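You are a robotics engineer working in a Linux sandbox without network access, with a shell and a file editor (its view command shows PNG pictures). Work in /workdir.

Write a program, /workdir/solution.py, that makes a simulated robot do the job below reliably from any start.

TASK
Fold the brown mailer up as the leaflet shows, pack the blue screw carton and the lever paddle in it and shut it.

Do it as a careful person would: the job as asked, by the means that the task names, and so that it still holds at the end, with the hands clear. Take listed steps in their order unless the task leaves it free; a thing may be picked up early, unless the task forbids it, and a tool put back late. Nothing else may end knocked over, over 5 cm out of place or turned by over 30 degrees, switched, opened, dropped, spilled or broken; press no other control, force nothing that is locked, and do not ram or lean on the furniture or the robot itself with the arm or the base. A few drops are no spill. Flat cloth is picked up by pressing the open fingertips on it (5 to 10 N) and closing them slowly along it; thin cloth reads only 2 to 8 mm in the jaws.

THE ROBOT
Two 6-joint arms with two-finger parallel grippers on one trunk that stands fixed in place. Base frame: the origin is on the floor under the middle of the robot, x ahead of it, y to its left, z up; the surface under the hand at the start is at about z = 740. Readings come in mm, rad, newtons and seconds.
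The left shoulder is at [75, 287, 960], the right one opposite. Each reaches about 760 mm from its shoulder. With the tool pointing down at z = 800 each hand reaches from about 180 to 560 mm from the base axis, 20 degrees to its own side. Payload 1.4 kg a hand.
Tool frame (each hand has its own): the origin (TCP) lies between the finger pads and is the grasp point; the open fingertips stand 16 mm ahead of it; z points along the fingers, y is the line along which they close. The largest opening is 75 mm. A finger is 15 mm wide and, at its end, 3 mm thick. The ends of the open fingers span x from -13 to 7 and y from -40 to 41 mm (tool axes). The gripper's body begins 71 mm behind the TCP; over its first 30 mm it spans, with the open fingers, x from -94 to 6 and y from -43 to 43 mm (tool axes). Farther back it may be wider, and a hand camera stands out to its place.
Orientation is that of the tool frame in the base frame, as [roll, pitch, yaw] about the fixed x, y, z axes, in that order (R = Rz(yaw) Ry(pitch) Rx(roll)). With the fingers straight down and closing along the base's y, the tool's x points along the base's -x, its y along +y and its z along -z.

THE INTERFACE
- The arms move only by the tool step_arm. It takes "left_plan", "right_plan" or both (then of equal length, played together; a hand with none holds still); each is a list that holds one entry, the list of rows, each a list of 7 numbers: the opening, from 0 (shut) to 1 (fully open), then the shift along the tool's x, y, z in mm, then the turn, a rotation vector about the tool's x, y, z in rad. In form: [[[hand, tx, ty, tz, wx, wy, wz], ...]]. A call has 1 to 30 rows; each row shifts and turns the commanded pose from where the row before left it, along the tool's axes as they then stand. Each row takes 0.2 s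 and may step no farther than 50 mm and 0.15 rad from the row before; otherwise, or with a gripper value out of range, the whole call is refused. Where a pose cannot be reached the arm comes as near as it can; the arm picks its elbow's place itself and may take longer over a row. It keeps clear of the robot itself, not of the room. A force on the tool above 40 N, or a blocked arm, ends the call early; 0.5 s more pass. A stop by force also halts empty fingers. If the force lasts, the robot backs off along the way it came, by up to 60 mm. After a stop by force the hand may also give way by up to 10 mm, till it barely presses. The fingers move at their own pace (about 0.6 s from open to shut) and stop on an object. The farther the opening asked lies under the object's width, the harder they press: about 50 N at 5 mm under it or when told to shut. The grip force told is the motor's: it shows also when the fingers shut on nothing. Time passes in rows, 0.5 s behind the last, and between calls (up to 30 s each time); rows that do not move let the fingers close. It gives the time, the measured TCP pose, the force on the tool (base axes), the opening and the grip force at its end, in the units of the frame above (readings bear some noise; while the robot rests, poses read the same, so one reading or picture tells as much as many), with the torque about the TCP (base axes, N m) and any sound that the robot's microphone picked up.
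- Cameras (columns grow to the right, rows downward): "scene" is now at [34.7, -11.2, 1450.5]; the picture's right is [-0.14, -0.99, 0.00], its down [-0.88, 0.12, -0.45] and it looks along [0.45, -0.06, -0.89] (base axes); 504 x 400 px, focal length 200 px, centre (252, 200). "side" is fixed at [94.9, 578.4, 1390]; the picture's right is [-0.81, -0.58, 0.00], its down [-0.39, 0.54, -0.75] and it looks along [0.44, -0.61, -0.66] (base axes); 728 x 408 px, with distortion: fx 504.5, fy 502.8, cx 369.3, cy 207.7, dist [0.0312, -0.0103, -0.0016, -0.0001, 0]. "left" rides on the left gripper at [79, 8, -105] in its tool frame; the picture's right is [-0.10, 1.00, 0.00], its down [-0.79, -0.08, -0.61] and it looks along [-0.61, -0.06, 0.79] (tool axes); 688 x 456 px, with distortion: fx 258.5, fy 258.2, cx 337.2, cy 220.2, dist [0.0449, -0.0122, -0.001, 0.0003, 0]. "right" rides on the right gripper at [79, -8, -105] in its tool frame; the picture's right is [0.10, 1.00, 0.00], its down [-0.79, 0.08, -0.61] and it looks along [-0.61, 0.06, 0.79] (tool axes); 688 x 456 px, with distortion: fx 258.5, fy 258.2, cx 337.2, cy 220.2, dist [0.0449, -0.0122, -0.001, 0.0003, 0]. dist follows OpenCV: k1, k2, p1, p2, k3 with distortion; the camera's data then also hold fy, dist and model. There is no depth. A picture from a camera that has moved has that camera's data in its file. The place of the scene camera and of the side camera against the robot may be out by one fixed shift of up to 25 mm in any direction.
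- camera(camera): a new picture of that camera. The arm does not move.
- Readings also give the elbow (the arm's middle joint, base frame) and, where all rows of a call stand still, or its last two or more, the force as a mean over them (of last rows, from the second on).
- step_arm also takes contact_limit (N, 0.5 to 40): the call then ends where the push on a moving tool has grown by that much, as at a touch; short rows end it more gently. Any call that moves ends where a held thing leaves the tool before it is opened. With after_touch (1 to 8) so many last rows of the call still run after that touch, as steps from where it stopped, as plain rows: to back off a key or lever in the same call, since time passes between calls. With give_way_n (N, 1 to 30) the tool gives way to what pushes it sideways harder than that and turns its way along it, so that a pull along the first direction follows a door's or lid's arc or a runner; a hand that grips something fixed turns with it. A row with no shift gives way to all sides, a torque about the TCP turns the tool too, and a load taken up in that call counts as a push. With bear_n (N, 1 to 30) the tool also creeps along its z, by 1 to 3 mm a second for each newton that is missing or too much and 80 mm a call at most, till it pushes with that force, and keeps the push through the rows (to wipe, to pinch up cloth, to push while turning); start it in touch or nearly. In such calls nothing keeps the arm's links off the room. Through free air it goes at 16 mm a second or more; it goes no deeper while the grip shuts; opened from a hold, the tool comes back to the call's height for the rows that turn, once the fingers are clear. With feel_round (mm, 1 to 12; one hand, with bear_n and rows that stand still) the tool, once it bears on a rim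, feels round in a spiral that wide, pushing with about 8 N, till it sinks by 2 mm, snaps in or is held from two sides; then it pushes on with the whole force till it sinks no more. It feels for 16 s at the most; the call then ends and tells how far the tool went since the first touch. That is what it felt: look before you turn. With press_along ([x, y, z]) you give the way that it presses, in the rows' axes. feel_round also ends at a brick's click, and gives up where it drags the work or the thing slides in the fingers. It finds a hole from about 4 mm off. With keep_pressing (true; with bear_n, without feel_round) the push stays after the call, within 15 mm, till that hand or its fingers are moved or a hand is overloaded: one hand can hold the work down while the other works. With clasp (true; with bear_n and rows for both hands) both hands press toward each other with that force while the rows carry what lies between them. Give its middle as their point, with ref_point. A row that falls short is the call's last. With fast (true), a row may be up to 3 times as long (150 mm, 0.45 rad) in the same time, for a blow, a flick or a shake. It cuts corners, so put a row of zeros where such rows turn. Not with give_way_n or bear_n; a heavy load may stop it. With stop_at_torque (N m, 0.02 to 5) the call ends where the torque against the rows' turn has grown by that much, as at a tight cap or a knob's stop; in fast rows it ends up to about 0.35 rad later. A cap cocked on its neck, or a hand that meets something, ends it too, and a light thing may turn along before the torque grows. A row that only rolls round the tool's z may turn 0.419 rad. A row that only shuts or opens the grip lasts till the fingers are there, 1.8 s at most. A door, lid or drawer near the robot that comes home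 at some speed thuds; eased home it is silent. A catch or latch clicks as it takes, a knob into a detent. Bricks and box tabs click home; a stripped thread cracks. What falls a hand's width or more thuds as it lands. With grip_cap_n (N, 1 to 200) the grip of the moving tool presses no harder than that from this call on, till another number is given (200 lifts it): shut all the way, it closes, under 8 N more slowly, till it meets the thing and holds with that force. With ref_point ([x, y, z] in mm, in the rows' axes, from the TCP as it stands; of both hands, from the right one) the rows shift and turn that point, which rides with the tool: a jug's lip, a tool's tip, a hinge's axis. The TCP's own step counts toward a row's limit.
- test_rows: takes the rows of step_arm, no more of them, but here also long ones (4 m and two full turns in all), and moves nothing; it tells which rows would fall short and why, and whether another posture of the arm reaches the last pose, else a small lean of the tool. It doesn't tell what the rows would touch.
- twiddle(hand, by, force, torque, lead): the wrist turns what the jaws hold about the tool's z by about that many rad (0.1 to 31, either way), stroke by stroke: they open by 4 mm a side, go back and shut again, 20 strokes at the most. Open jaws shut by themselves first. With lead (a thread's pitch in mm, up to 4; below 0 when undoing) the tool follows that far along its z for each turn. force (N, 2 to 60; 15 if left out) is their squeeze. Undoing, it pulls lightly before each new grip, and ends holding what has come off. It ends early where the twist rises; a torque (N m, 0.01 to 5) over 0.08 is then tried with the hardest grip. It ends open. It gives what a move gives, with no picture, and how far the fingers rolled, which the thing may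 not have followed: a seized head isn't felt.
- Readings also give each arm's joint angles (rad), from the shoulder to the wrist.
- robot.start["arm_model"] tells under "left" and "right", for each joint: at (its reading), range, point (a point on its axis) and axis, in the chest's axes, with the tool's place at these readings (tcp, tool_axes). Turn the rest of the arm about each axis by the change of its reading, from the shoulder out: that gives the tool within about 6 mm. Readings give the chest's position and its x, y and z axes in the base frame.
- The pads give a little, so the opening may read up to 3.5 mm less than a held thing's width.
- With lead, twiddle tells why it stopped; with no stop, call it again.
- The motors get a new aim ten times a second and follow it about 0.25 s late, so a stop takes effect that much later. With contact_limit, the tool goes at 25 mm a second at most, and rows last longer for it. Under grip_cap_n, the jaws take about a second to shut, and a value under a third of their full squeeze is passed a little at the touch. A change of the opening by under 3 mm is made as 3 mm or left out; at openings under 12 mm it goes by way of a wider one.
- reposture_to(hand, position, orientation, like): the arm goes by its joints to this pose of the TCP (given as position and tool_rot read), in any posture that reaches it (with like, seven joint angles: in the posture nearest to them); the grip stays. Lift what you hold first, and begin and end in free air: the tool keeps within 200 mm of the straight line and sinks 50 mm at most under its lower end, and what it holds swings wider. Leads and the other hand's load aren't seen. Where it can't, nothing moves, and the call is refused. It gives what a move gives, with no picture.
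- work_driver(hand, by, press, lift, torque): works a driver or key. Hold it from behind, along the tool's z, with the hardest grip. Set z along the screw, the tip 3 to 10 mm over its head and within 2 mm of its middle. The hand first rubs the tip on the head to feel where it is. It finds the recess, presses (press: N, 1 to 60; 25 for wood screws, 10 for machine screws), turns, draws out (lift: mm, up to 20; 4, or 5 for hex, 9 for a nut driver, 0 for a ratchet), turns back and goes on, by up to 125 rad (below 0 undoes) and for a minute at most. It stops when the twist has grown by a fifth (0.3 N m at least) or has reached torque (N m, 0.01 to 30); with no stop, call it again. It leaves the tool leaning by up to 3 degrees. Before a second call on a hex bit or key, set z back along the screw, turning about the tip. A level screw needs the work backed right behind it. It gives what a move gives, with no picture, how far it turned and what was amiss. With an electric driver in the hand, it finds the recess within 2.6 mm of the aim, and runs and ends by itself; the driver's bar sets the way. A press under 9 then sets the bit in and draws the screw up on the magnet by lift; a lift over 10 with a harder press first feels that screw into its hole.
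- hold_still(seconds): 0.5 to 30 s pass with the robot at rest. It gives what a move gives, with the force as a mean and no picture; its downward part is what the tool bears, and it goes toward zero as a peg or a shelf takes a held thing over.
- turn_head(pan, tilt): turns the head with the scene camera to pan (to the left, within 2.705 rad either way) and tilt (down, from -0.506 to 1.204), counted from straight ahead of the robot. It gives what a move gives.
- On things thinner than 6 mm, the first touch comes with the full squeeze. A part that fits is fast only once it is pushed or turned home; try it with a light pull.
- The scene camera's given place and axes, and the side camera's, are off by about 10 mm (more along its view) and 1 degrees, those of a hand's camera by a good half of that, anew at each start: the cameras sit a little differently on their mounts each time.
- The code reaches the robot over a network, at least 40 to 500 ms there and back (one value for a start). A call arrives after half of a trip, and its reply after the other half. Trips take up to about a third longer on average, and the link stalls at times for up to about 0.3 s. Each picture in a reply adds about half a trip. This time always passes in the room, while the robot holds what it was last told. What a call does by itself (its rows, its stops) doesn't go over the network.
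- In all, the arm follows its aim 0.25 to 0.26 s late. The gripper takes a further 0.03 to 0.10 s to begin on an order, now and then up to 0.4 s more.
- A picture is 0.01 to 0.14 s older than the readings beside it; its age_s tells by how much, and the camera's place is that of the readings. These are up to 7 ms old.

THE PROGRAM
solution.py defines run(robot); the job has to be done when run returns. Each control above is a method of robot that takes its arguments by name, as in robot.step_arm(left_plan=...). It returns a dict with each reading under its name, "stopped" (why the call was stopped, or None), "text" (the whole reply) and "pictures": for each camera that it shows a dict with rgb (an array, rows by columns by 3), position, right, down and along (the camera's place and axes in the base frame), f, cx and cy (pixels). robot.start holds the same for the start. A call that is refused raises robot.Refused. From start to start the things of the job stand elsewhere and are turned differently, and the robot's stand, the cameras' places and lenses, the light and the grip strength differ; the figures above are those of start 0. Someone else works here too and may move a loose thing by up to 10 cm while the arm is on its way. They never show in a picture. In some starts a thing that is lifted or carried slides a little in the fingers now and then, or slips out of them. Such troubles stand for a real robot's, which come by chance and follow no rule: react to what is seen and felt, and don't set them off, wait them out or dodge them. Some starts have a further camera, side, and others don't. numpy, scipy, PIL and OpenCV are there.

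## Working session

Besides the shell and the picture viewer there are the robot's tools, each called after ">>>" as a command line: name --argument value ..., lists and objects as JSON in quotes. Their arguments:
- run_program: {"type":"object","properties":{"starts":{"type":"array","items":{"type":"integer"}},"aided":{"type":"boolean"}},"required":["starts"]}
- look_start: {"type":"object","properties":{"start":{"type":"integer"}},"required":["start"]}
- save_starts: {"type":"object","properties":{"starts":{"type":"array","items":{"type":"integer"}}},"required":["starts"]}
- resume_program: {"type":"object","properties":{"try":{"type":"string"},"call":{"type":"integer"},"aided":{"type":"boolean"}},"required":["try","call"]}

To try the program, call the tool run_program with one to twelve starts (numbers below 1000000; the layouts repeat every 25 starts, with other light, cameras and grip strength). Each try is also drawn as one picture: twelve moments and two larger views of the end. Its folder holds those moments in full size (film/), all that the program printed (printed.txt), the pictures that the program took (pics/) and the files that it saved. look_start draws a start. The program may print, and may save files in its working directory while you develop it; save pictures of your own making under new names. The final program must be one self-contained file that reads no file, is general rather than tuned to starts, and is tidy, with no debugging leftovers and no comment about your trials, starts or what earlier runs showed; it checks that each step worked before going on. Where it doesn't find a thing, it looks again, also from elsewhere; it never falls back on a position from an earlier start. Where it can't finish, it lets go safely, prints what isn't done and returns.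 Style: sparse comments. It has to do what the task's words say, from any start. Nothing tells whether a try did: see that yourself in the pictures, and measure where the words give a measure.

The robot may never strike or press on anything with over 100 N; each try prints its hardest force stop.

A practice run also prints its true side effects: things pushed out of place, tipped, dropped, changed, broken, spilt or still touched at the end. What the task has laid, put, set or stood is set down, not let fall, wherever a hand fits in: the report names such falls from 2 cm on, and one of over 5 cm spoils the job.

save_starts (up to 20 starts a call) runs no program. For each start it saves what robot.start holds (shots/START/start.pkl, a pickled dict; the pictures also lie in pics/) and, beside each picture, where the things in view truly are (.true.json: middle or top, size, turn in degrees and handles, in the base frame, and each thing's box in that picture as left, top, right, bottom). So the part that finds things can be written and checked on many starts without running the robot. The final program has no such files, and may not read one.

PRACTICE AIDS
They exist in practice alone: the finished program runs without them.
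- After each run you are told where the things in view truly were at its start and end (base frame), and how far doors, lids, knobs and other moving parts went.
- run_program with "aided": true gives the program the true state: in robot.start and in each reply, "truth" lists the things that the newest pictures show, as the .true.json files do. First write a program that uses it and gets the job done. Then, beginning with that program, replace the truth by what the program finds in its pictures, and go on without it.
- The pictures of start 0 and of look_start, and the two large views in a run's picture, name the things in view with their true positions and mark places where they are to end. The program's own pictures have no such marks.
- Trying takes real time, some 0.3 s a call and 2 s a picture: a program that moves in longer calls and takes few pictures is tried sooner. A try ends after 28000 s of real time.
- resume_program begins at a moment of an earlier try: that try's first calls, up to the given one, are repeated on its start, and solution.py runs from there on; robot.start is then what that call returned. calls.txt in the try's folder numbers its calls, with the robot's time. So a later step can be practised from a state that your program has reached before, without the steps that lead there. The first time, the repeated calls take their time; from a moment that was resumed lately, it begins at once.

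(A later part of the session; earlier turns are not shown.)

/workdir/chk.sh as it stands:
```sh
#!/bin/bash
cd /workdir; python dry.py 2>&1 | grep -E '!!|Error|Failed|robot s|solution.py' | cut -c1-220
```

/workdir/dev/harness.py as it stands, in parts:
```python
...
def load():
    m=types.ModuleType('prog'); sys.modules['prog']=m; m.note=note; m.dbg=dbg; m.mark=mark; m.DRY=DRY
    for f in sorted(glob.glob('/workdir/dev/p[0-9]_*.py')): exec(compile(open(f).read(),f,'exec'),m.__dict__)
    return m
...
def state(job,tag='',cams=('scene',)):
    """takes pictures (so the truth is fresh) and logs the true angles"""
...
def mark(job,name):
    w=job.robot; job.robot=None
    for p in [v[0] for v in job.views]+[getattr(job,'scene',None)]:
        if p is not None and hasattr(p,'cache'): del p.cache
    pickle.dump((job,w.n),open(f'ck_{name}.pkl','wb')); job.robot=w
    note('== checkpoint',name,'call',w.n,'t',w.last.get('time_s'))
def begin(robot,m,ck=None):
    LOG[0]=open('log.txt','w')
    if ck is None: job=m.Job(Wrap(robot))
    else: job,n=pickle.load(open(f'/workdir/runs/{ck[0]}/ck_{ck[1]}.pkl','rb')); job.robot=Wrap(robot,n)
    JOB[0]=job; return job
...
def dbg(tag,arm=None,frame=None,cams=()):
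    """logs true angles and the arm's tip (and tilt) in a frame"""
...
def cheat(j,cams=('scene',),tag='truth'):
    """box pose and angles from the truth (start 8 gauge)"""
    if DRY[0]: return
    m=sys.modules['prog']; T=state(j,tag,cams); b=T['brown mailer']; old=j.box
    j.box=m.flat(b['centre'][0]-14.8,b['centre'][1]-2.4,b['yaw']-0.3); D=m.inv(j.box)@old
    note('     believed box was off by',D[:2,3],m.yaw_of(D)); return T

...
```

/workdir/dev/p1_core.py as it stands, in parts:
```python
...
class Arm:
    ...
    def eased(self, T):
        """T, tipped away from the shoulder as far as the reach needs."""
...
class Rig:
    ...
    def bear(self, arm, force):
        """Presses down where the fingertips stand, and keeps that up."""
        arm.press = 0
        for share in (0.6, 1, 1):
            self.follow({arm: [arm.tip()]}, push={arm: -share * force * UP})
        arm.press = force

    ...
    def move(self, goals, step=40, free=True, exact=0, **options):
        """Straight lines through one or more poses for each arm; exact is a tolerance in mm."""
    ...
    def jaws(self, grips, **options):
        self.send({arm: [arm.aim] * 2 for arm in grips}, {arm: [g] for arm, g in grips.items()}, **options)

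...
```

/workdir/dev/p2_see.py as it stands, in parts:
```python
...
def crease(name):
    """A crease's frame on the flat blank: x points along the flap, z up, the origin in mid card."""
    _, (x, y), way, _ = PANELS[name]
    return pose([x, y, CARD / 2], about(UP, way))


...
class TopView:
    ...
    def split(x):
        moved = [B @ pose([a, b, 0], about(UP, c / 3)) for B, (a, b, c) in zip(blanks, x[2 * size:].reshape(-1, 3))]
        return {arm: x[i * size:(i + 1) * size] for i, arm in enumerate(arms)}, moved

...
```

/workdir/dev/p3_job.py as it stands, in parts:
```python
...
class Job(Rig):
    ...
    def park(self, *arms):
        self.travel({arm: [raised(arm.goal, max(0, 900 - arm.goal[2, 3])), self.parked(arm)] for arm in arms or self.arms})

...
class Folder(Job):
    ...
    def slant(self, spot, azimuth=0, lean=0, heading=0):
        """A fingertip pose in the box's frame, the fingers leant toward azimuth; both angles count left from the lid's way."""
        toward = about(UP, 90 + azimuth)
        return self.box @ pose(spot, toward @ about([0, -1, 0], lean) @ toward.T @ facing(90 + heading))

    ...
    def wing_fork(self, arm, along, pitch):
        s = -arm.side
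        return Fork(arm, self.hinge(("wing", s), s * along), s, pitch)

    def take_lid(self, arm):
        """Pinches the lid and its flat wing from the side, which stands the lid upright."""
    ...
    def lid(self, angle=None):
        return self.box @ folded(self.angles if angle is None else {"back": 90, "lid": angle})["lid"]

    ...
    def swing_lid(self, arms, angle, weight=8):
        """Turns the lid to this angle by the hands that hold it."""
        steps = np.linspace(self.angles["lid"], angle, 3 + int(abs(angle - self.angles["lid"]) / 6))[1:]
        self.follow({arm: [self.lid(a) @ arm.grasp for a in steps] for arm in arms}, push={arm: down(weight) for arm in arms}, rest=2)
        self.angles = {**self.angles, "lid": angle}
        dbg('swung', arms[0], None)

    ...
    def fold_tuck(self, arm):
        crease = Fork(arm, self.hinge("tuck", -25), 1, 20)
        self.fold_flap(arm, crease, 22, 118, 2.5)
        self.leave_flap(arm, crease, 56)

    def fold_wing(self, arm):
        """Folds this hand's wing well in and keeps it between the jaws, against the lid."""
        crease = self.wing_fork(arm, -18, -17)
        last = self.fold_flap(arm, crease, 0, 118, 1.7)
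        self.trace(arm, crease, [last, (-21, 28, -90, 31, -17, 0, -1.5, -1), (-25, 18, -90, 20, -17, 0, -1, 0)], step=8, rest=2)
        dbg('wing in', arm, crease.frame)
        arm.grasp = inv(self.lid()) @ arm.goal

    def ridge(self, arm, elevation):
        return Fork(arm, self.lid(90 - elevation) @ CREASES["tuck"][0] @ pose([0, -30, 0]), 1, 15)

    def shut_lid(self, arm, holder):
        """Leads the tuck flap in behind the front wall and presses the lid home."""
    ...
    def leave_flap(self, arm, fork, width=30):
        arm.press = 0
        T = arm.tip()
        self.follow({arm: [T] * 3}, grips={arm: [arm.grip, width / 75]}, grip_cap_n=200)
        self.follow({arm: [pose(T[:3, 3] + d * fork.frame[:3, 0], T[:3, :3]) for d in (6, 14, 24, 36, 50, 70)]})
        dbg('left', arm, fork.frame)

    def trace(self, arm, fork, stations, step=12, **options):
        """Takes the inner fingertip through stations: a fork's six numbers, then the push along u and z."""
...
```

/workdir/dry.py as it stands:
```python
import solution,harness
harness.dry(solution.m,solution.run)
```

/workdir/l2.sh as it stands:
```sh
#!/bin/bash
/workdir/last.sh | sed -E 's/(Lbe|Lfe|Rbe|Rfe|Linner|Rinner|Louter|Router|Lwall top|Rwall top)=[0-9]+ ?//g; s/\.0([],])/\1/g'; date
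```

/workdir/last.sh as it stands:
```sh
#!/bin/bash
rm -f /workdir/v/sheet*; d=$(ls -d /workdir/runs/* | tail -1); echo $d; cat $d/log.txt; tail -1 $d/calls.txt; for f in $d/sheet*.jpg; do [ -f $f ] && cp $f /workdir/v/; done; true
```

```bash
cd /workdir; cat dev/p2_see.py
```

```text
# ---------------------------------------------------------------- the mailer's panels

def mirrored(half):
    return half + [(-x, y) for x, y in half[::-1]]


def panel_table():
    """For each panel: its parent, a point on its crease, the way it points when flat, its outline."""
    panels = {
        "floor": (None, (0, 0), 0, mirrored([(93.2, -56.5), (93.2, 56.5)])),
        "front": ("floor", (0, -56.5), -90, mirrored([(10, -121.4), (90, -121.4), (90, -56.5)])),
        "back": ("floor", (0, 56.5), 90, mirrored([(90, 56.5), (90, 121.4)])),
        "lid": ("back", (0, 121.4), 90, mirrored([(82.3, 121.4), (82.3, 231.1)])),
        "tuck": ("lid", (0, 231.1), 90, mirrored([(77, 231.1), (77, 270), (71.5, 283.5), (58, 289.5)])),
    }
    ear = [(90, 59.5), (141, 59.5), (141, 104), (120, 117.5), (90, 118.5)]
    wing = [(82.3, 124), (100, 129.5), (110, 137), (125, 153), (138, 170), (138, 204), (82.3, 223)]
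    for s in (1, -1):
        for name, parent, (x, y), shape in (
                ("front ear", "front", (90, -89), [(x, -y) for x, y in ear]), ("back ear", "back", (90, 89), ear),
                ("wing", "lid", (82.3, 187), wing),
                ("outer", "floor", (93.2, 0), [(93.2, -58), (158.4, -58), (158.4, 58), (93.2, 58)]),
                ("rim", ("outer", s), (158.4, 0), [(158.4, -54.4), (165.2, -54.3), (165.2, 54.3), (158.4, 54.4)]),
                ("inner", ("rim", s), (165.2, 0), [(165.2, -54), (227.5, -51), (227.5, 51), (165.2, 54)])):
            panels[name, s] = (parent, (s * x, y), 90 - 90 * s, [(s * x, y) for x, y in shape])
    return panels


PANELS = panel_table()


def crease(name):
    """A crease's frame on the flat blank: x points along the flap, z up, the origin in mid card."""
    _, (x, y), way, _ = PANELS[name]
    return pose([x, y, CARD / 2], about(UP, way))


CREASES = {name: (crease(name), inv(crease(name))) for name in PANELS}


def folded(angles):
    """Where each panel is, in the mailer's frame, for these crease angles."""
    places = {None: np.eye(4)}
    for name, (parent, *_) in PANELS.items():
        c, s = np.cos(np.radians(angles.get(name, 0))), np.sin(np.radians(angles.get(name, 0)))
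        there, back = CREASES[name]
        places[name] = places[parent] @ there @ np.array([[c, 0, -s, 0], [0, 1, 0, 0], [s, 0, c, 0], [0, 0, 0, 1]]) @ back
    del places[None]
    return places


# ---------------------------------------------------------------- the flat blank

# The blank's frame: origin under the middle of its floor, x to its right, y toward the lid.
HALF_WIDTH, HALF_DEPTH, WALL = 93.2, 56.5, 65.0
BLANK = [(0, -121.4), (90, -121.4), (93, -118.5), (120, -117.5), (141, -104), (141, -58), (158, -58), (159, -54.4),
         (227.5, -51), (227.5, 51), (159, 54.4), (158, 58), (141, 58), (141, 104), (120, 117.5), (88, 119), (88, 125),
         (100, 129.5), (110, 137), (125, 153), (138, 170), (138, 204), (82, 223), (77, 231), (77, 270), (71.5, 283.5),
         (58, 289.5), (0, 289.5)]
CUT_EDGES = {
    "front": [[(12, -121.4), (88, -121.4)]],
    "front ear": [[(93, -118.5), (120, -117.5), (141, -104), (141, -64)]],
    "side": [[(144, -58), (157, -58)], [(160, -54.3), (227.5, -51), (227.5, -41)], [(227.5, -17), (227.5, 17)],
             [(227.5, 41), (227.5, 51), (160, 54.3)], [(157, 58), (144, 58)]],
    "back ear": [[(141, 64), (141, 104), (120, 117.5), (105, 118)]],
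    "lid": [[(100, 129.5), (110, 137), (125, 153), (138, 170), (138, 204), (84, 222.5)],
            [(77, 234), (77, 270), (71.5, 283.5), (58, 289.5), (0, 289.5)]],
}


def outline(parts=CUT_EDGES, sides=(1, -1)):
    """Points along the blank's cut edges, with their outward normals."""
    points, normals = [], []
    for line in (np.array(line, float) for part in parts for line in CUT_EDGES[part]):
        for a, b in zip(line, line[1:]):
            count, t = max(1, int(np.linalg.norm(b - a) / 4)), unit(b - a)
            for k in range(count):
                x, y = a + (b - a) * (k + 0.5) / count
                points += [[s * x, y, CARD] for s in sides]
                normals += [[s * t[1], -t[0], 0] for s in sides]
    return np.array(points), np.array(normals)


def find_edges(picture, place, points, normals, reach):
    """Looks across each outline point for the step from card to background."""
    light, red, tone = picture.channels()
    points = points.copy()
    points[((place[:3, 3] - points) * normals).sum(1) > 0, 2] -= CARD / 2
    uv = picture.project(points, place)
    along = picture.project(points + np.cross(UP, normals), place) - uv
    across = unit(np.c_[along[:, 1], -along[:, 0]])
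    across *= np.sign(((picture.project(points + normals, place) - uv) * across).sum(1))[:, None]
    steps = np.arange(-reach - 3, reach + 3.1, 0.5)
    light, red, tone = (picture.sample(c, uv[:, None] + across[:, None] * steps[:, None]) for c in (light, red, tone))
    drop = red[:, 4:-8] - red[:, 8:-4]
    fits = (tone[:, :-12] > -0.22) & (tone[:, 12:] < -0.36) & (light[:, 12:] > 0.72 * light[:, :-12])
    score = np.where(fits, np.nan_to_num(drop), 0)
    rows, best = np.arange(len(uv)), np.clip(score.argmax(1), 1, score.shape[1] - 2)
    a, b, c = (drop[rows, best + k] for k in (-1, 0, 1))
    offset = steps[6:-6][best] + 0.5 * np.clip(0.5 * (a - c) / np.minimum(a - 2 * b + c, -1e-3), -1, 1)
    good = (score[rows, best] > 6) & np.isfinite(offset) & ((points - place[:3, 3]) @ place[:3, 2] > 30)
    return points[good], (uv + across * offset[:, None])[good], across[good]


def edge_errors(picture, place, edges):
    points, uv, across = edges
    return ((picture.project(points, place) - uv) * across).sum(1)


def fit_camera(picture, place, model):
    """The camera's place in the blank's frame, from the outline; None if it does not fit."""
    for reach in (40, 25, 12, 5, 3):
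        edges = find_edges(picture, place, *model, reach)
        if len(edges[0]) < 60:
            return None
        fit = least_squares(lambda x: np.r_[edge_errors(picture, place @ nudge(x), edges), x[:3] / 20, x[3:] / 100],
                            np.zeros(6), loss="cauchy", f_scale=max(0.6, reach / 6), x_scale=[1, 1, 1, 5, 5, 5])
        place = place @ nudge(fit.x)
    if np.median(np.abs(fit.fun)) > 0.6:
        return None
    return place, fit.jac.T @ fit.jac


def fit_blank(pictures, blank, model, reaches=(20, 10, 4)):
    """Slides and turns the blank on the table till its outline fits the pictures."""
    def shifted(x):
        return blank @ pose([x[0], x[1], 0], about(UP, x[2] / 3))

    for reach in reaches:
        found = [(p, find_edges(p, inv(blank) @ p.place, *model, reach)) for p in pictures]
        count = sum(len(edges[0]) for _, edges in found)
        if count < 20:
            return blank, 0
        fit = least_squares(lambda x: np.concatenate([edge_errors(p, inv(shifted(x)) @ p.place, e) for p, e in found] + [x / 20]),
                            np.zeros(3), loss="cauchy", f_scale=max(1, reach / 5))
        blank = shifted(fit.x)
    return blank, int((np.abs(fit.fun) < 2).sum())


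class TopView:
    """A picture laid out on a level plane."""

    def __init__(self, picture, z=TABLE, x=(80, 900), y=(-750, 750), size=4.0):
        self.size, self.origin = size, np.array([x[0], y[0]], float)
        X, Y = np.meshgrid(np.arange(*x, size), np.arange(*y, size), indexing="ij")
        self.xy = np.stack([X, Y], -1)
        uv = picture.project(np.stack([X, Y, np.full(X.shape, z)], -1))
        self.light, self.red, self.tone = (picture.sample(c, uv) for c in picture.channels())
        self.rgb = picture.sample(picture.rgb.astype(np.float32), uv)


def search_blank(picture):
    """The best place and turn for the blank's shape among the brown of the scene picture."""
    view = TopView(picture, x=(-100, 1100), y=(-900, 900), size=6.0)
    brown = np.where(np.isnan(view.tone), 0, np.where(view.tone > -0.25, 1, -1)).astype(np.float32)
    shape = np.array(BLANK + [(-x, y) for x, y in BLANK[::-1]])
    best = (-np.inf, None)
    for yaw in range(0, 360, 4):
        corners = shape @ about(UP, yaw)[:2, :2].T / view.size + 55
        mask = cv2.fillPoly(np.zeros((111, 111), np.uint8), [np.round(corners[:, ::-1] * 16).astype(np.int32)], 1, shift=4)
        ring = cv2.dilate(mask, np.ones((7, 7), np.uint8)) - mask
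        match = cv2.matchTemplate(brown, (mask / mask.sum() - 0.5 * ring / ring.sum()).astype(np.float32), cv2.TM_CCORR)
        i, j = np.unravel_index(match.argmax(), match.shape)
        if match[i, j] > best[0]:
            best = (match[i, j], flat(*view.xy[i + 55, j + 55], yaw))
    return best[1] if best[0] > 0.9 else None


def fingertip_pixels(pictures):
    """Where the two open fingertips are in a hand camera: they stay dark whatever lies behind."""
    bright = np.percentile([cv2.GaussianBlur(p.rgb.max(2).astype(np.float32), (0, 0), 0.6) for p in pictures], 60, axis=0)
    found = []
    for side in (-1, 1):
        u, v = pictures[0].project([5, side * 39.3, 14.8], pictures[0].arm.mount).astype(int)
        window = bright[v - 45:v + 60, u - 45:u + 45]
        level = (np.percentile(window[-25:], 15) + np.median(window[:25])) / 2
        _, labels = cv2.connectedComponents((window < level).astype(np.uint8))
        rows, columns = np.nonzero(labels == np.bincount(labels[-1], labels[-1] > 0).argmax())
        end = rows < rows.min() + 5
        if rows.min() == 0 or end.sum() > 60:
            return None
        found.append([u - 45 + columns[end].mean(), v - 45 + rows[end].mean()])
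    return np.array(found)


def calibrate(arms, views, tips, blanks):
    """Fits both arms' errors and the blank's places to hand pictures of the blank.

    A view is (picture, the camera's place in the blank's frame, its weight, index into blanks).
    """
    size = len(Arm.PRIOR)
    floor = np.diag(np.array([0.6, 0.6, 0.6, 3, 3, 3]) ** 2)
    weights = [np.linalg.cholesky(np.linalg.inv(np.linalg.inv(info) + floor)).T for _, _, info, _ in views]

    def split(x):
        moved = [B @ pose([a, b, 0], about(UP, c / 3)) for B, (a, b, c) in zip(blanks, x[2 * size:].reshape(-1, 3))]
        return {arm: x[i * size:(i + 1) * size] for i, arm in enumerate(arms)}, moved

    def errors(x):
        cals, moved = split(x)
        out = []
        for (picture, place, _, index), weight in zip(views, weights):
            D = inv(moved[index] @ place) @ picture.arm.camera(picture.q, picture.lag, cals[picture.arm])
            out.append(weight @ np.r_[D[:3, 3], 1000 * turn_of(D[:3, :3])])
        for arm, cal in cals.items():
            picture = next(view[0] for view in views if view[0].arm is arm)
            seen = picture.project([[5, -39.3, 14.8], [5, 39.3, 14.8]], arm.mount @ nudge(cal[12:18]))
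            out += [(seen - tips[arm]).ravel() / 0.5, (cal - Arm.PRIOR) / Arm.SPREAD]
        return np.concatenate(out)

    fit = least_squares(errors, np.r_[arms[0].cal, arms[1].cal, np.zeros(3 * len(blanks))], loss="soft_l1", f_scale=2.0, max_nfev=15)
    cals, moved = split(fit.x)
    for arm in arms:
        arm.cal = cals[arm]
    return moved, np.sqrt((fit.fun[:6 * len(views)].reshape(-1, 6) ** 2).mean(1))
```

```bash
cd /workdir; python - <<'E'
import re
f='dev/p3_job.py'; s=open(f).read()
old=s[s.index("        self.trace(arm, crease, [last, (-21, 28, -90, 31"):s.index("    def ridge(self")]
new='''        self.trace(arm, crease, [last, (-21, 28, -90, 31, -17, 0, -1.5, -1), (-24, 16, -90, 18, -17, 0, -1, 0), (-24, 7, -90, 9, -17, 0, 0, 0)], step=8)
        self.jaws({arm: 0}, grip_cap_n=22)
        dbg('wing in', arm, crease.frame)
        arm.grasp = inv(self.lid()) @ arm.goal

'''
s=s.replace(old,new); open(f,'w').write(s)
E
cat > solution.py <<'E'
import sys; sys.path.insert(0,'/workdir/dev')
from harness import *
m=load(); globals().update({k:v for k,v in m.__dict__.items() if k[0]!='_'})
@guard
def run(robot):
    j=begin(robot,m,('067_start8','held')); L,R=j.left,j.right
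    L.grasp=inv(j.lid())@L.tip()
    j.fold_tuck(R); j.move({R:R.eased(j.slant([170,20,200],80,45,90))})
    j.swing_lid([L],-4); j.bear(L,14); cheat(j)
    j.fold_wing(R); j.bear(R,14); cheat(j)
    mark(j,'right')
    j.leave_flap(L,j.wing_fork(L,-28,-20)); cheat(j)
    j.fold_wing(L); cheat(j)
    mark(j,'left')
    j.leave_flap(R,j.wing_fork(R,-18,-17),30); cheat(j)
    j.swing_lid([L],43,6); cheat(j)
    mark(j,'trapped')
    j.shut_lid(R,L); j.park(R); state(j,'end')
E
./chk.sh
```

```text
 robot s 103.0
```

>>> resume_program --try "067_start8" --call 390 --aided true

```text
start 8: the program ran to its end; ended at 853 s after 69 calls; force stops 0; side effects: none; picture: runs/076_start8/film.png
truly, at the start (base frame, mm): brown mailer middle [426.0, -13.0, 741.0], turned -79.0 degrees; blue screw carton middle [332.0, 430.0, 750.0], turned -137.0 degrees; brown mailer inside top [430.0, -12.0, 743.0], turned -79.0 degrees; lever paddle middle [528.0, -310.0, 748.0], turned -148.0 degrees; brown mailer left inner wall middle [388.0, 180.0, 741.0], turned to 0.0 degrees (shut 90.0, open 0.0); brown mailer right front ear middle [361.0, -143.0, 741.0], turned to -0.0 degrees (shut 90.0, open 0.0); brown mailer left wall top middle [395.0, 146.0, 741.0], turned to 0.0 degrees (shut 90.0, open 0.0); brown mailer left outer wall middle [402.0, 111.0, 741.0], turned to -0.0 degrees (shut 90.0, open 0.0); brown mailer front wall middle [339.0, -30.0, 741.0], turned to 0.0 degrees (shut 90.0, open 0.0); brown mailer left front ear middle [318.0, 83.0, 741.0], turned to -0.0 degrees (shut 90.0, open 0.0); brown mailer right outer wall middle [450.0, -137.0, 741.0], turned to -0.0 degrees (shut 90.0, open 0.0); brown mailer right wall top middle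 [456.0, -172.0, 741.0], turned to 0.0 degrees (shut 90.0, open 0.0); brown mailer left back ear middle [490.0, 116.0, 741.0], turned to 0.0 degrees (shut 90.0, open 0.0); brown mailer right inner wall middle [463.0, -207.0, 741.0], turned to 0.0 degrees (shut 90.0, open 0.0); brown mailer right back ear middle [534.0, -109.0, 741.0], turned to 0.0 degrees (shut 90.0, open 0.0); brown mailer back wall middle [513.0, 4.0, 741.0], turned to -0.0 degrees (shut 90.0, open 0.0)
truly, at the end (base frame, mm): brown mailer middle [393.0, -11.0, 741.0], turned -84.0 degrees; blue screw carton middle [389.0, 24.0, 753.0], turned -175.0 degrees; brown mailer inside top [397.0, -11.0, 743.0], turned -84.0 degrees; lever paddle middle [389.0, -50.0, 751.0], turned -175.0 degrees; brown mailer right wall top middle [402.0, -101.0, 807.0], turned to 80.8 degrees (shut 90.0, open 0.0); brown mailer right outer wall middle [403.0, -104.0, 774.0], turned to 89.6 degrees (shut 90.0, open 0.0); brown mailer right inner wall middle [402.0, -97.0, 776.0], turned to 98.5 degrees (shut 90.0, open 0.0); brown mailer left wall top middle [383.0, 78.0, 807.0], turned to 82.4 degrees (shut 90.0, open 0.0); brown mailer right lid wing middle [402.0, -87.0, 781.0], turned to 103.1 degrees (shut 90.0, open 0.0); brown mailer left outer wall middle [383.0, 82.0, 774.0], turned to 89.6 degrees (shut 90.0, open 0.0); brown mailer left inner wall middle [384.0, 75.0, 775.0], turned to 96.9 degrees (shut 90.0, open 0.0); brown mailer left lid wing middle [386.0, 65.0, 781.0], turned to 103.2 degrees (shut 90.0, open 0.0); brown mailer front wall middle [336.0, -17.0, 774.0], turned to 89.3 degrees (shut 90.0, open 0.0); brown mailer lid middle [393.0, -11.0, 804.0], turned to 91.5 degrees (shut 90.0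, open 0.0)
truly, parts that move: brown mailer left inner wall turns from 90 (shut) to 0 (open) degrees: 0 at the start, 0 to 96.9 on the way, 96.9 at the end; brown mailer right front ear turns from 90 (shut) to 0 (open) degrees: -0 at the start, -0 to -0 on the way, -0 at the end; brown mailer left wall top turns from 90 (shut) to 0 (open) degrees: 0 at the start, 0 to 82.7 on the way, 82.4 at the end; brown mailer left outer wall turns from 90 (shut) to 0 (open) degrees: -0 at the start, -0 to 89.6 on the way, 89.6 at the end; brown mailer front wall turns from 90 (shut) to 0 (open) degrees: 0 at the start, 0 to 89.6 on the way, 89.3 at the end; brown mailer left front ear turns from 90 (shut) to 0 (open) degrees: -0 at the start, -0 to -0 on the way, -0 at the end; brown mailer right outer wall turns from 90 (shut) to 0 (open) degrees: -0 at the start, -0 to 89.6 on the way, 89.6 at the end; brown mailer right wall top turns from 90 (shut) to 0 (open) degrees: 0 at the start, 0 to 81 on the way, 80.8 at the end
```

```bash
cd /workdir; ./l2.sh
```

```text
/workdir/runs/076_start8
#394 arc 32 46 1.0 | box [393, 5, 741] -87.0 0 | back=91 front=90 lid=25 tuck flap=35
     tip [39.4  3.4 -3.5] goal [41.8  0.  -5.9] rot err [-0.1  1.3 -1.1] F [-4.7 -1.6  8.4] open 56.2 grip 0.1
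#395 arc 64 43 1.0 | box [393, 5, 741] -87.0 0 | back=91 front=90 lid=26 tuck flap=65
     tip [19.   2.6 11.1] goal [18.5  0.   9. ] rot err [-0.4  0.7 -0.6] F [-8.5 -2.3  3.9] open 56.1 grip 0.1
#396 arc 100 41 1.0 | box [393, 5, 741] -87.0 0 | back=91 front=90 lid=26 tuck flap=100
     tip [-7.3  1.7 12.5] goal [-5.2  0.   9.4] rot err [ 0.2  1.  -0.7] F [-3.9  7.  -8.9] open 56.3 grip 0.0
#397 arc 121 39 1.0 | box [394, 4, 742] -87.0 0 | back=91 front=90 lid=26 tuck flap=119
     tip [-20.    0.2   5.7] goal [-17.    0.    3.9] rot err [-0.   0.5  0.2] F [-5.4  3.9 -8.1] open 56.4 grip 1.2
#399 left | box [394, 4, 741] -87.0 0 | back=91 front=90 lid=26 tuck flap=66
     tip [52.3  0.4  3.2] goal [50.   0.2  5.7] rot err [-0.9  0.  -0.6] F [ 8.1 -1.9  2.4] open 56.3 grip 0.0
#401 swung | box [393, 5, 742] -88.0 0 | back=90 front=90 lid=-4 tuck flap=66
     tip [-70.5  58.5 102.8] goal [-70.5  57.4 104.8] rot err [-1.  -0.1  0. ] F [-0.6  1.4 -7.5] open 2.5 grip 28.4
#405 truth | box [393, 5, 742] -88.0 0 | back=90 front=90 lid=-4 tuck flap=66
     believed box was off by [-0. -1.] -0.0
#411 arc 11 50 1.0 | box [390, 7, 742] -89.0 0 | back=90 front=90 lid=-4 Rwing=12 tuck flap=66
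     tip [ 49.1  -2.5 -18.2] goal [ 50.3   0.  -21.2] rot err [-0.4  0.1  0.1] F [ 3.4  8.6 11.6] open 56.2 grip 0.1
#412 arc 41 47 1.0 | box [389, 7, 742] -90.0 0 | back=90 front=90 Lwing=2 lid=-4 Rwing=36 tuck flap=66
     tip [35.4 -2.6  2.5] goal [32.9  0.   2.2] rot err [ 0.1 -0.2 -0.2] F [-2.6  9.3 14. ] open 56.1 grip 0.0
#413 arc 71 39 1.0 | box [389, 7, 742] -90.0 0 | back=90 front=90 Lwing=2 lid=-4 Rwing=69 tuck flap=66
     tip [12.6 -0.7  8.5] goal [12.   0.  10.4] rot err [ 0.9  0.2 -0. ] F [ 1.1  0.8 -9.4] open 56.2 grip 0.0
#414 arc 105 37 1.0 | box [390, 7, 742] -89.0 0 | back=90 front=90 lid=-4 Rwing=106 tuck flap=66
     tip [-9.6 -1.2  8. ] goal [-9.6  0.   8. ] rot err [-0.5 -0.1 -0.3] F [  0.    1.4 -11.9] open 56.2 grip 0.1
#415 arc 122 34 1.0 | box [391, 6, 742] -88.0 0 | back=90 front=90 lid=-4 Rwing=124 tuck flap=66
     tip [-17.8  -0.1   0.8] goal [-17.    0.    3.9] rot err [1.  0.  0.2] F [ -4.5  -1.1 -10. ] open 56.4 grip 0.5
#417 wing in | box [391, 7, 742] -89.0 0 | back=90 front=90 lid=-5 Rwing=172 tuck flap=65
     tip [-19.1  -3.4   4.4] goal [-24.    0.    2.5] rot err [-1.8 -0.8  0.4] F [  0.   -0.3 -11.4] open 4.6 grip 23.5
#421 truth | box [391, 7, 742] -89.0 0 | back=90 front=90 lid=-5 Rwing=172 tuck flap=65
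     believed box was off by [2. 2.] 1.0
== checkpoint right call 421 t 775.0
#423 left | box [391, 7, 742] -89.0 0 | back=90 front=90 lid=-5 Rwing=172 tuck flap=65
     tip [62.2  2.4 -3.1] goal [59.3  3.6  0.7] rot err [-0.1 -0.   0.2] F [-3.1  1.4  4.1] open 30.2 grip 0.1
#424 truth | box [391, 7, 742] -89.0 0 | back=90 front=90 lid=-5 Rwing=172 tuck flap=65
     believed box was off by [0. 0.] 0.0
#428 arc 10 51 1.0 | box [391, 7, 742] -89.0 0 | back=90 front=90 Lwing=19 lid=-5 Rwing=172 tuck flap=65
     tip [ 50.3   2.  -19.2] goal [ 50.3   0.  -21.2] rot err [ 0.1  0.4 -0.1] F [-5.  -6.9 25.3] open 56.2 grip 0.0
#429 arc 41 48 1.0 | box [391, 7, 742] -89.0 0 | back=90 front=90 Lwing=48 lid=-5 Rwing=172 tuck flap=65
     tip [35.9  1.7  3.5] goal [33.8 -0.   1.5] rot err [-0.2  0.5 -0.1] F [-14.6  -5.6  27.9] open 56.1 grip 0.0
#430 arc 74 38 1.0 | box [392, 7, 742] -89.0 0 | back=90 front=90 Lwing=80 lid=-5 Rwing=172 tuck flap=65
     tip [10.3 -0.5  8.3] goal [11.6  0.  10.5] rot err [-0.7  0.5  0.2] F [-9.3  2.7 -1.6] open 56.3 grip 0.0
#431 arc 110 35 1.0 | box [392, 8, 742] -90.0 0 | back=90 front=90 Lwing=113 lid=-5 Rwing=172 tuck flap=65
     tip [-12.3  -0.5   5. ] goal [-11.6   0.    7.1] rot err [-0.1 -0.  -0.3] F [-3.6  1.2 -6.6] open 56.3 grip 0.0
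#433 wing in | box [393, 7, 742] -90.0 0 | back=90 front=90 Lwing=172 lid=-6 Rwing=172 tuck flap=65
     tip [-18.9   2.   -1.8] goal [-24.    0.    2.5] rot err [ 1.3 -1.2 -0.8] F [-2.5  1.7 -0.5] open 5.4 grip 20.3
#434 truth | box [393, 7, 742] -90.0 0 | back=90 front=90 Lwing=172 lid=-6 Rwing=172 tuck flap=65
     believed box was off by [ 0. -2.] 1.0
== checkpoint left call 434 t 794.9
#436 left | box [397, 2, 741] -86.0 0 | back=90 front=90 Lwing=172 lid=-5 Rwing=104 tuck flap=65
     tip [ 53.5 -11.9   0.8] goal [51.9 -9.5  3.8] rot err [-0.1 -0.1 -0.5] F [ 1.2  1.1 -0.8] open 30.2 grip 0.1
#437 truth | box [397, 2, 741] -86.0 0 | back=90 front=90 Lwing=172 lid=-5 Rwing=104 tuck flap=65
     believed box was off by [-5.2 -3.7] -4.0
#438 swung | box [397, -2, 741] -83.0 0 | back=91 front=90 Lwing=172 lid=44 Rwing=103 tuck flap=65
     tip [-63.1  18.4  98.2] goal [-58.3  22.2  99.5] rot err [ 1.   0.  -0.2] F [ 4.8 -4.2 -9.2] open 4.3 grip 23.4
#439 truth | box [397, -2, 741] -83.0 0 | back=91 front=90 Lwing=172 lid=44 Rwing=103 tuck flap=65
     believed box was off by [-4.   0.5] -3.0
== checkpoint trapped call 439 t 803.8
#444 astride | box [397, -2, 741] -83.0 0 | back=91 front=90 Lwing=172 lid=44 Rwing=103 tuck flap=65
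     tip [10.5 -3.  14. ] goal [10.4  0.  12.2] rot err [-0.2  0.2  0.3] F [-4.8  3.2 -2. ] open 60.2 grip 0.0
#445 ridge | box [398, -3, 741] -83.0 0 | back=91 front=90 Lwing=172 lid=44 Rwing=103 tuck flap=90
     tip [-21.9  -1.7  21.1] goal [-20.2   0.   20.1] rot err [ 0.7 -0.3  0.2] F [-5.3 -1.6  3.3] open 60.3 grip 1.1
#446 ridge | box [402, -3, 742] -81.0 0 | back=91 front=90 Lwing=172 lid=46 Rwing=103 tuck flap=115
     tip [-29.   -3.6  14. ] goal [-32.3   0.   15.1] rot err [-0.1  0.5  1. ] F [  6.7 -10.6  16.1] open 38.3 grip 1.8
#449 left | box [402, -2, 741] -81.0 0 | back=91 front=90 Lwing=103 lid=46 Rwing=103 tuck flap=114
     tip [56.8 -0.1  8. ] goal [53.5  2.4  3.8] rot err [0.7 0.3 0.3] F [  0.6 -14.3   0. ] open 23.2 grip 0.1
#450 holder gone | box [402, -2, 741] -81.0 0 | back=91 front=90 Lwing=103 lid=46 Rwing=103 tuck flap=114
     tip [ 33.1 -10.1 115.3] goal [ 33.6  -8.8 115.9] rot err [-0.3  0.3 -0. ] F [ 3.4 -5.6 -1.3] open 38.4 grip 2.4
#451 entered | box [405, -2, 741] -81.0 0 | back=90 front=90 Lwing=103 lid=74 Rwing=103 tuck flap=107
     tip [ 30.7 -24.   78.1] goal [ 30.  -21.7  76. ] rot err [-0.2 -0.4  0.3] F [ -0.6   0.6 -12.8] open 38.1 grip 0.5
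#452 on finger [ 29. -16.  86.] [31. -9. 90.] | box [400, -5, 741] -83.0 0 | back=91 front=89 Lwing=103 lid=76 Rwing=103 tuck flap=100
     tip [ 29.5 -37.9  78.3] goal [ 30.6 -31.2  81.9] rot err [-2.1  0.5  0.2] F [-5.6  6.4 -2.4] open 47.1 grip 0.3
#453 on finger [ 29. -19.  82.] [31. -9. 90.] | box [397, -6, 741] -83.0 0 | back=91 front=89 Lwing=103 lid=78 Rwing=103 tuck flap=99
     tip [ 29.5 -53.6  79.6] goal [ 30.5 -44.   86.4] rot err [-1.5  0.1  0.7] F [ 6.8 -8.   3.4] open 70.3 grip 0.4
#454 on finger [ 37. -28.  63.] [ 31. -13.  70.] | box [393, -11, 741] -84.0 0 | back=91 front=89 Lwing=103 lid=92 Rwing=103 tuck flap=88
     tip [ 37.6 -62.6  61.4] goal [ 30.5 -48.   66.3] rot err [-3.1 -2.1  0.6] F [  3.3  -4.9 -13.4] open 70.0 grip 0.0
#455 press | box [393, -11, 741] -84.0 0 | back=91 front=89 Lwing=103 lid=92 Rwing=103 tuck flap=88
     tip [ 35.3 -64.4  60.8] goal [ 37.6 -62.6  59.4] rot err [-0.1  0.2  0.3] F [  1.2  -0.6 -15.7] open 70.1 grip 0.2
#456 press | box [393, -11, 741] -84.0 0 | back=91 front=89 Lwing=103 lid=92 Rwing=103 tuck flap=88
     tip [ 35.3 -67.6  58.6] goal [ 35.3 -64.4  58.8] rot err [-0.6  0.   0.1] F [  1.2  -0.7 -23.1] open 70.2 grip 0.0
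#459 end | box [393, -11, 741] -84.0 0 | front=89 Lwing=103 lid=92 Rwing=103 
== checkpoint end call 459 t 852.5
real s 246.3 {'step_arm': array([ 62., 239., 128.]), 'camera': array([7., 7., 0.])}
459 852.9 s camera
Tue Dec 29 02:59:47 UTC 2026
```

View /workdir/runs/076_start8/film.png

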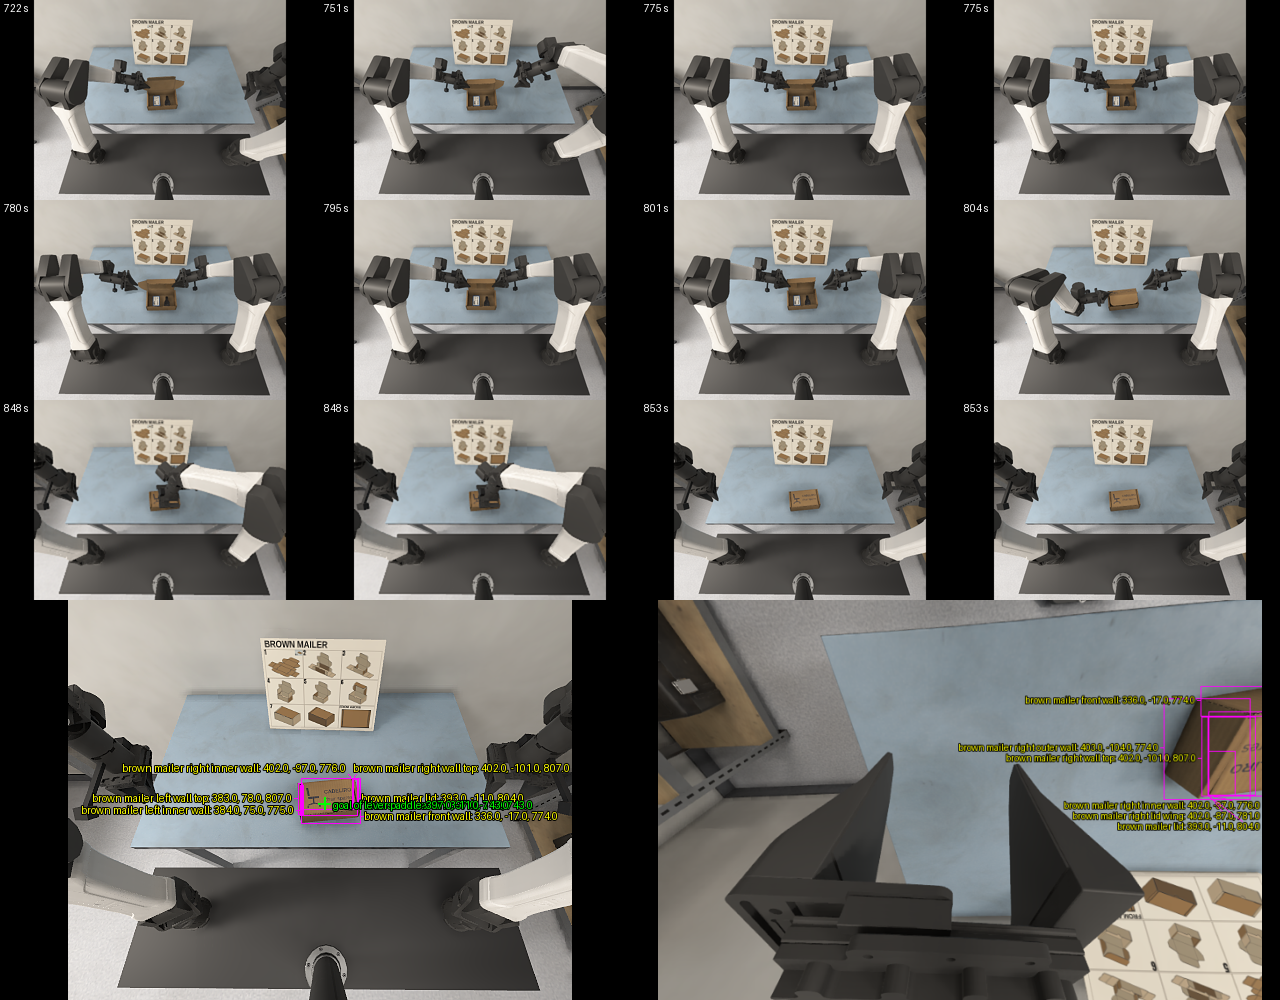

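```bash
cd /workdir
cp -r dev dev_076; cat runs/033_start8/solution.py runs/038_start8/solution.py runs/039_start8/solution.py runs/040_start8/solution.py runs/041_start8/solution.py | grep -v -E '^(import|from|m=load|@guard)'; ls runs
```

```text
def run(robot):
    j=begin(robot,m,('009_start8','cal')); j.__class__=Folder; L,R=j.left,j.right
    f=Fork(L,j.hinge('front',-28),pitch=25)
    j.approach({L:f(-5,f.floor,-2.3,75)})
    g=j.plant(L,f,-5)
    for top in (32,42,42):
        j.squeeze(L,g,68,11)
        if DRY[0]: L.opening=68
        if L.opening<55: break
        j.stroke(L,g,top)
    else: j.squeeze(L,g,55,13)
    j.pinch_up(L,g); T=dbg('pinched',L,g.frame,('left',))
    mark(j,'pinched')
def run(robot):
    j=begin(robot,m,('033_start8','pinched')); L,R=j.left,j.right
    j.carry(L,Fork(L,j.hinge('front',-28),pitch=25),flat(370,-80,-5)); cheat(j,('left',),tag='carried')
    j.lift(L,j.fork(L,j.hinge('tuck',-20),38),58.4,(35,38)); j.release(L,50)
    cheat(j,('left',)); mark(j,'tuck')
    j.hold(R,j.slant([200,-30,4],-20,30,-5)); dbg('held',R,None,('right',))
    T=j.slant([20,305,6],180,55,-90); O=T[:3,:3]; B=j.hinge('back'); K=0.6
    j.move({L:[raised(L.goal,0),raised(T,40),T]},step=15,free=False,grips={L:[0]})
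    j.move({L:j.slant([20,273,5],180,55,-90)},step=8,free=False); dbg('under',L,B,('left',))
    mark(j,'under')
    S=[(-20,a,r) for a,r in ((1,216),(8,207),(20,199),(32,188),(45,170),(58,145),(68,110),(75,75),(82,54),(100,50),(130,50),(150,50),(168,50))]
    for a,b in ((0,3),(2,5),(4,7),(6,10),(9,11),(10,13)):
        j.sweep(L,B,S[a:b],O,K); dbg(str(S[b-1][1]),L,B,('scene',))
    j.sweep(L,B,[S[-1],(-20,50,55)],O,K); dbg('rel',L,B,('scene','right'))
def run(robot):
    j=begin(robot,m,('038_start8','tuck')); L,R=j.left,j.right
    H=lambda lean:j.slant([-10,-20,4],0,lean,-90)
    j.hold(R,H(24)); dbg('held',R,None,('scene',))
    T=j.slant([-10,305,6],180,55,-90); O=T[:3,:3]; B=j.hinge('back'); K=3
    j.move({L:[raised(L.goal,0),raised(T,40),T]},step=15,free=False,grips={L:[0]})
    j.move({L:j.slant([-10,270,5],180,55,-90)},step=8,free=False); dbg('under',L,B)
    S=[(10,a,r) for a,r in ((1,213),(8,205),(20,196),(32,188),(48,178),(66,165),(76,110),(82,60),(100,52),(120,50),(138,50),(155,50),(172,50))]
    for a,b in ((0,5),(4,6),(5,7),(6,9)):
        j.sweep(L,B,S[a:b],O,K); dbg(str(S[b-1][1]),L,B,('scene',))
    mark(j,'up')
    p=R.tip()[:3,3]; path=[pose(p,H(l)[:3,:3]) for l in (30,36,42,46)]
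    note('strength',R.strength(path[-1]))
    j.follow({R:path},push={R:down(R.strength(path[-1]))}); dbg('leant',R,None,('scene',))
    O=j.slant([0,0,0],180,40,-90)[:3,:3]
    j.sweep(L,B,S[8:11],O,K); dbg('138',L,B,('scene',))
    mark(j,'138')
    P=R.tip(); j.follow({R:[P@pose([0,0,-d]) for d in (0,8,30,60,100,140,170)]},push={R:[down(f) for f in (8,0,0,0,0,0,0)]}); dbg('gone',L,B,('scene',))
    j.sweep(L,B,S[10:],O,5,step=8); dbg('flat',L,B,('scene',))
    j.sweep(L,B,[S[-1],(10,70,55)],O,K); dbg('rel',L,B,('scene','right'))
def run(robot):
    j=begin(robot,m,('039_start8','up')); L,R=j.left,j.right
    B=j.hinge('back'); K=4
    O=j.slant([0,0,0],180,48,-90)[:3,:3]
    S=[(10,a,r) for a,r in ((100,52),(125,55),(140,55),(155,55),(170,55))]
    for a,b in ((0,2),(1,3),(2,4),(3,5)):
        j.sweep(L,B,S[a:b],O,K+a*0.5,step=8); dbg(str(S[b-1][1]),L,B,('scene',))
    for f in (18,26):
        j.follow({L:[L.tip()]*2},push={L:f*(B[:3,:3]@[-0.2,0,-1])}); dbg(f'press{f}',L,B,('scene',))
    dbg('',R,None,('left','right'))
    j.sweep(L,B,[(10,150,55),(10,60,55)],O,K); dbg('rel',L,B,('scene','right'))
def run(robot):
    j=begin(robot,m,('040_start8','end')); L,R=j.left,j.right
    j.release(R,90)
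    j.move({L:[j.slant([-10,200,50],180,48,-90),L.above(j.slant([-10,220,230],180,20,-90),250)]},step=35)
    T=j.slant([40,-125,40],0,52,-90); O=T[:3,:3]
    j.travel({R:[raised(T,70)],L:[L.above(j.at(-55,22,4,-90,10),h) for h in (250,170,100)]})
    j.hold(L,j.at(-55,22,4,-90,10)); dbg('held',L,None,('scene',))
    j.move({R:T},step=20)
    B=j.hinge('front')
    j.sweep(R,B,[(40,30,75),(40,50,56),(40,100,56)],O,3.5); dbg('100',R,B,('scene',))
    j.sweep(R,B,[(40,100,56),(40,150,56)],[O,j.slant([0,0,0],0,52,-90)[:3,:3]],4.5); dbg('150',R,B,('scene',))
    j.flatten(R,B); dbg('flat',R,B,('scene','right'))
    j.sweep(R,B,[(40,160,56),(40,75,58),(40,60,90)],j.slant([0,0,0],0,52,-90)[:3,:3],0); dbg('rel',R,B,('scene',))
    j.release(L,90); j.park(R)
    fork=Fork(L,j.hinge('front',-28),pitch=25)
    G=fork(-25,30,0,50)
    j.travel({L:raised(G,60)},grips={L:[0.67]}); j.move({L:G},step=20,exact=2); j.jaws({L:0},grip_cap_n=30); j.jaws({L:0}); dbg('pinched',L,None,('left',))
    grip=inv(j.box)@G; goal=flat(380,0,-90)
    j.follow({L:[raised(between(j.box,goal,k/18)@grip,3) for k in range(19)]+[goal@grip]},rest=2)
    B=L.tip()@inv(grip); j.box=flat(B[0,3],B[1,3],yaw_of(B))
    j.jaws({L:0.6},grip_cap_n=200); j.rise(L,height=80); cheat(j,('scene','left'))
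    mark(j,'P2')
003_start0
004_start0
005_start0
005_start1
006_start1
007_start8
008_start8
009_start8
010_start8
011_start8
012_start8
013_start8
014_start8
015_start8
016_start8
017_start8
018_start8
019_start8
020_start8
021_start8
022_start8
023_start8
024_start8
025_start8
026_start8
027_start8
028_start8
029_start8
030_start8
031_start8
032_start8
033_start8
034_start8
035_start8
036_start8
037_start8
038_start8
039_start8
040_start8
041_start8
042_start8
043_start8
044_start8
045_start8
046_start8
047_start8
048_start8
049_start8
050_start8
051_start8
052_start8
053_start8
054_start8
055_start8
056_start8
057_start8
058_start8
059_start8
060_start8
061_start8
062_start8
063_start8
064_start8
065_start8
066_start8
067_start8
068_start8
069_start8
070_start8
071_start8
072_start8
073_start8
074_start8
075_start8
076_start8
```

```bash
cd /workdir; cat > dev/views.py <<'E'
import sys,glob,pickle,os; sys.path.insert(0,'/workdir/dev')
from harness import *
m=load()
def get(f):
    p,K,box,tag=pickle.load(open(f,'rb')); return p,K,box,tag
if __name__=='__main__':
    for d in sorted(glob.glob('/workdir/runs/*')):
        fs=sorted(glob.glob(d+'/view_*.pkl'),key=lambda f:int(f.split('_')[-1][:-4]))
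        if fs:
            out=[]
            for f in fs:
                p,K,box,tag=get(f); out.append(f"{f.split('_')[-1][:-4]}{p.arm.name[0] if p.arm else 's'}")
            print(d[-10:-7],' '.join(out))
E
python dev/views.py; python - <<'E'
import sys; sys.path.insert(0,'/workdir/dev')
from views import *
p,K,box,tag=get('/workdir/runs/076_start8/view_459.pkl'); print(K['brown mailer'],K['brown mailer lid'],sep='\n')
E
```

```text
032 48l 53l 64l
033 53l 55l 58l 60l 63l 65l 69l
034 74s
036 74s 86r 88r 91r 93r 95r 101l 105r 107s 109s 111s 113s 115l 122s 124s 126s 128s 129r
037 107r 109s 111s 113s 115s 117s 119s 121s 123s 125s 127s 128r
038 73l 82l 84l 87l 89l 91l 97r 100l 102s 104s 106s 108s 110s 112s 114s 115r
039 97s 101s 103s 105s 107s 109s 111s 113s 115s 117s 118r
040 109s 111s 113s 115s 117s 119s 120l 121r 123s 124r
041 133s 136s 138s 144s 145r 147s 157l 161s 162l
044 170r 172s 174s 175r 178s 181r 183s 185s 186r 189s 200l 202s 204s 205l 208s 211l 213s 215s 216l 219s
045 170r 172s 174s 175r 178s 181r 183s 185s 186r 189s 200l 202s 204s 205l 208s 211l 213s 215s 216l 219s
046 201r 203r 206r 208r 210s 211r 215s 216r 218s 219r 221s 222r 224s 225r 227s 228r 231s 232r 235s 236r
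047 201r 203r 206r 208r 210s 214r 216r 218r 220r 222r 225s 226r 229s 230r
048 214r 216r 218r 220r
049 215r 222r 229r 231r 233r 235r 237r 240r 243s 244r
050 173s 178s 181s 185s 188s 200s 205s 208s 212s 215s 219r 226r 238r 240r 243r 245r 250r 252r 255r 259s 260r
051 173s 177s 183s 197s 201s 207s 224s 240r 242r 245r 249s 250r
052 177s 181s 185s 188s
053 173s 177s
054 174s 178s 192s 205s 209s 224s
055 205s 209s 224s 239s 252s 256r 262r 265r 273s 274r
056 248s 249l 250s
057 249s 256s 260r 262r 265r 269s 270r
058 265r
059 274r
060 276r 277s 281r 282s
061 277r
062 286r
063 290r 291s
065 300s 315s 319l 321l 337s
066 338s 354s 369s
067 370s 385s 396s 397l 400s
068 402s
069 410s 411r 421s 422l 426s 430s 431r
071 421s 422r 439s 440l 444s 450s 451r
072 465s
073 444s 460s
074 444s 463s
075 407s 416s 419s 427s
076 405s 421s 424s 434s 437s 439s 459s
{'name': 'brown mailer', 'centre': [393.0, -11.0, 741.0], 'size': [186.0, 113.0, 3.0], 'yaw': -84.0, 'tilt': 0, 'foot_top_z': [740.0, 743.0]}
{'name': 'brown mailer lid', 'centre': [393.0, -11.0, 804.0], 'moves': 'turns', 'axis': [0.11, -0.99, 0.0], 'pivot': [448.0, -5.0, 806.0], 'now': 91.5, 'shut_open': [90.0, 0.0]}
```

```bash
cd /workdir; cat > dev/sheetv.py <<'E'
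import sys; sys.path.insert(0,'/workdir/dev')
from views import *
import cv2
ims=[]
for a in sys.argv[1:]:
    r,n=a.split(':'); p,K,box,tag=get(glob.glob(f'/workdir/runs/{r}_*/view_{n}.pkl')[0])
    rgb=p.rgb
    if p.arm is None: rgb=rgb[90:270,130:380]
    im=cv2.resize(rgb,(600,420),interpolation=cv2.INTER_CUBIC); cv2.putText(im,a+' '+tag,(5,20),0,0.6,(255,255,0),2); ims.append(im)
ims+=[ims[0]*0]*(-len(ims)%3)
cv2.imwrite('/workdir/v/s.jpg',np.vstack([np.hstack(ims[i:i+3]) for i in range(0,len(ims),3)])[:,:,::-1],[1,90])
E
python dev/sheetv.py 038:84 040:123 041:161 041:162 054:192 054:224 055:239 057:256 065:300
```

```text
(no output)
```

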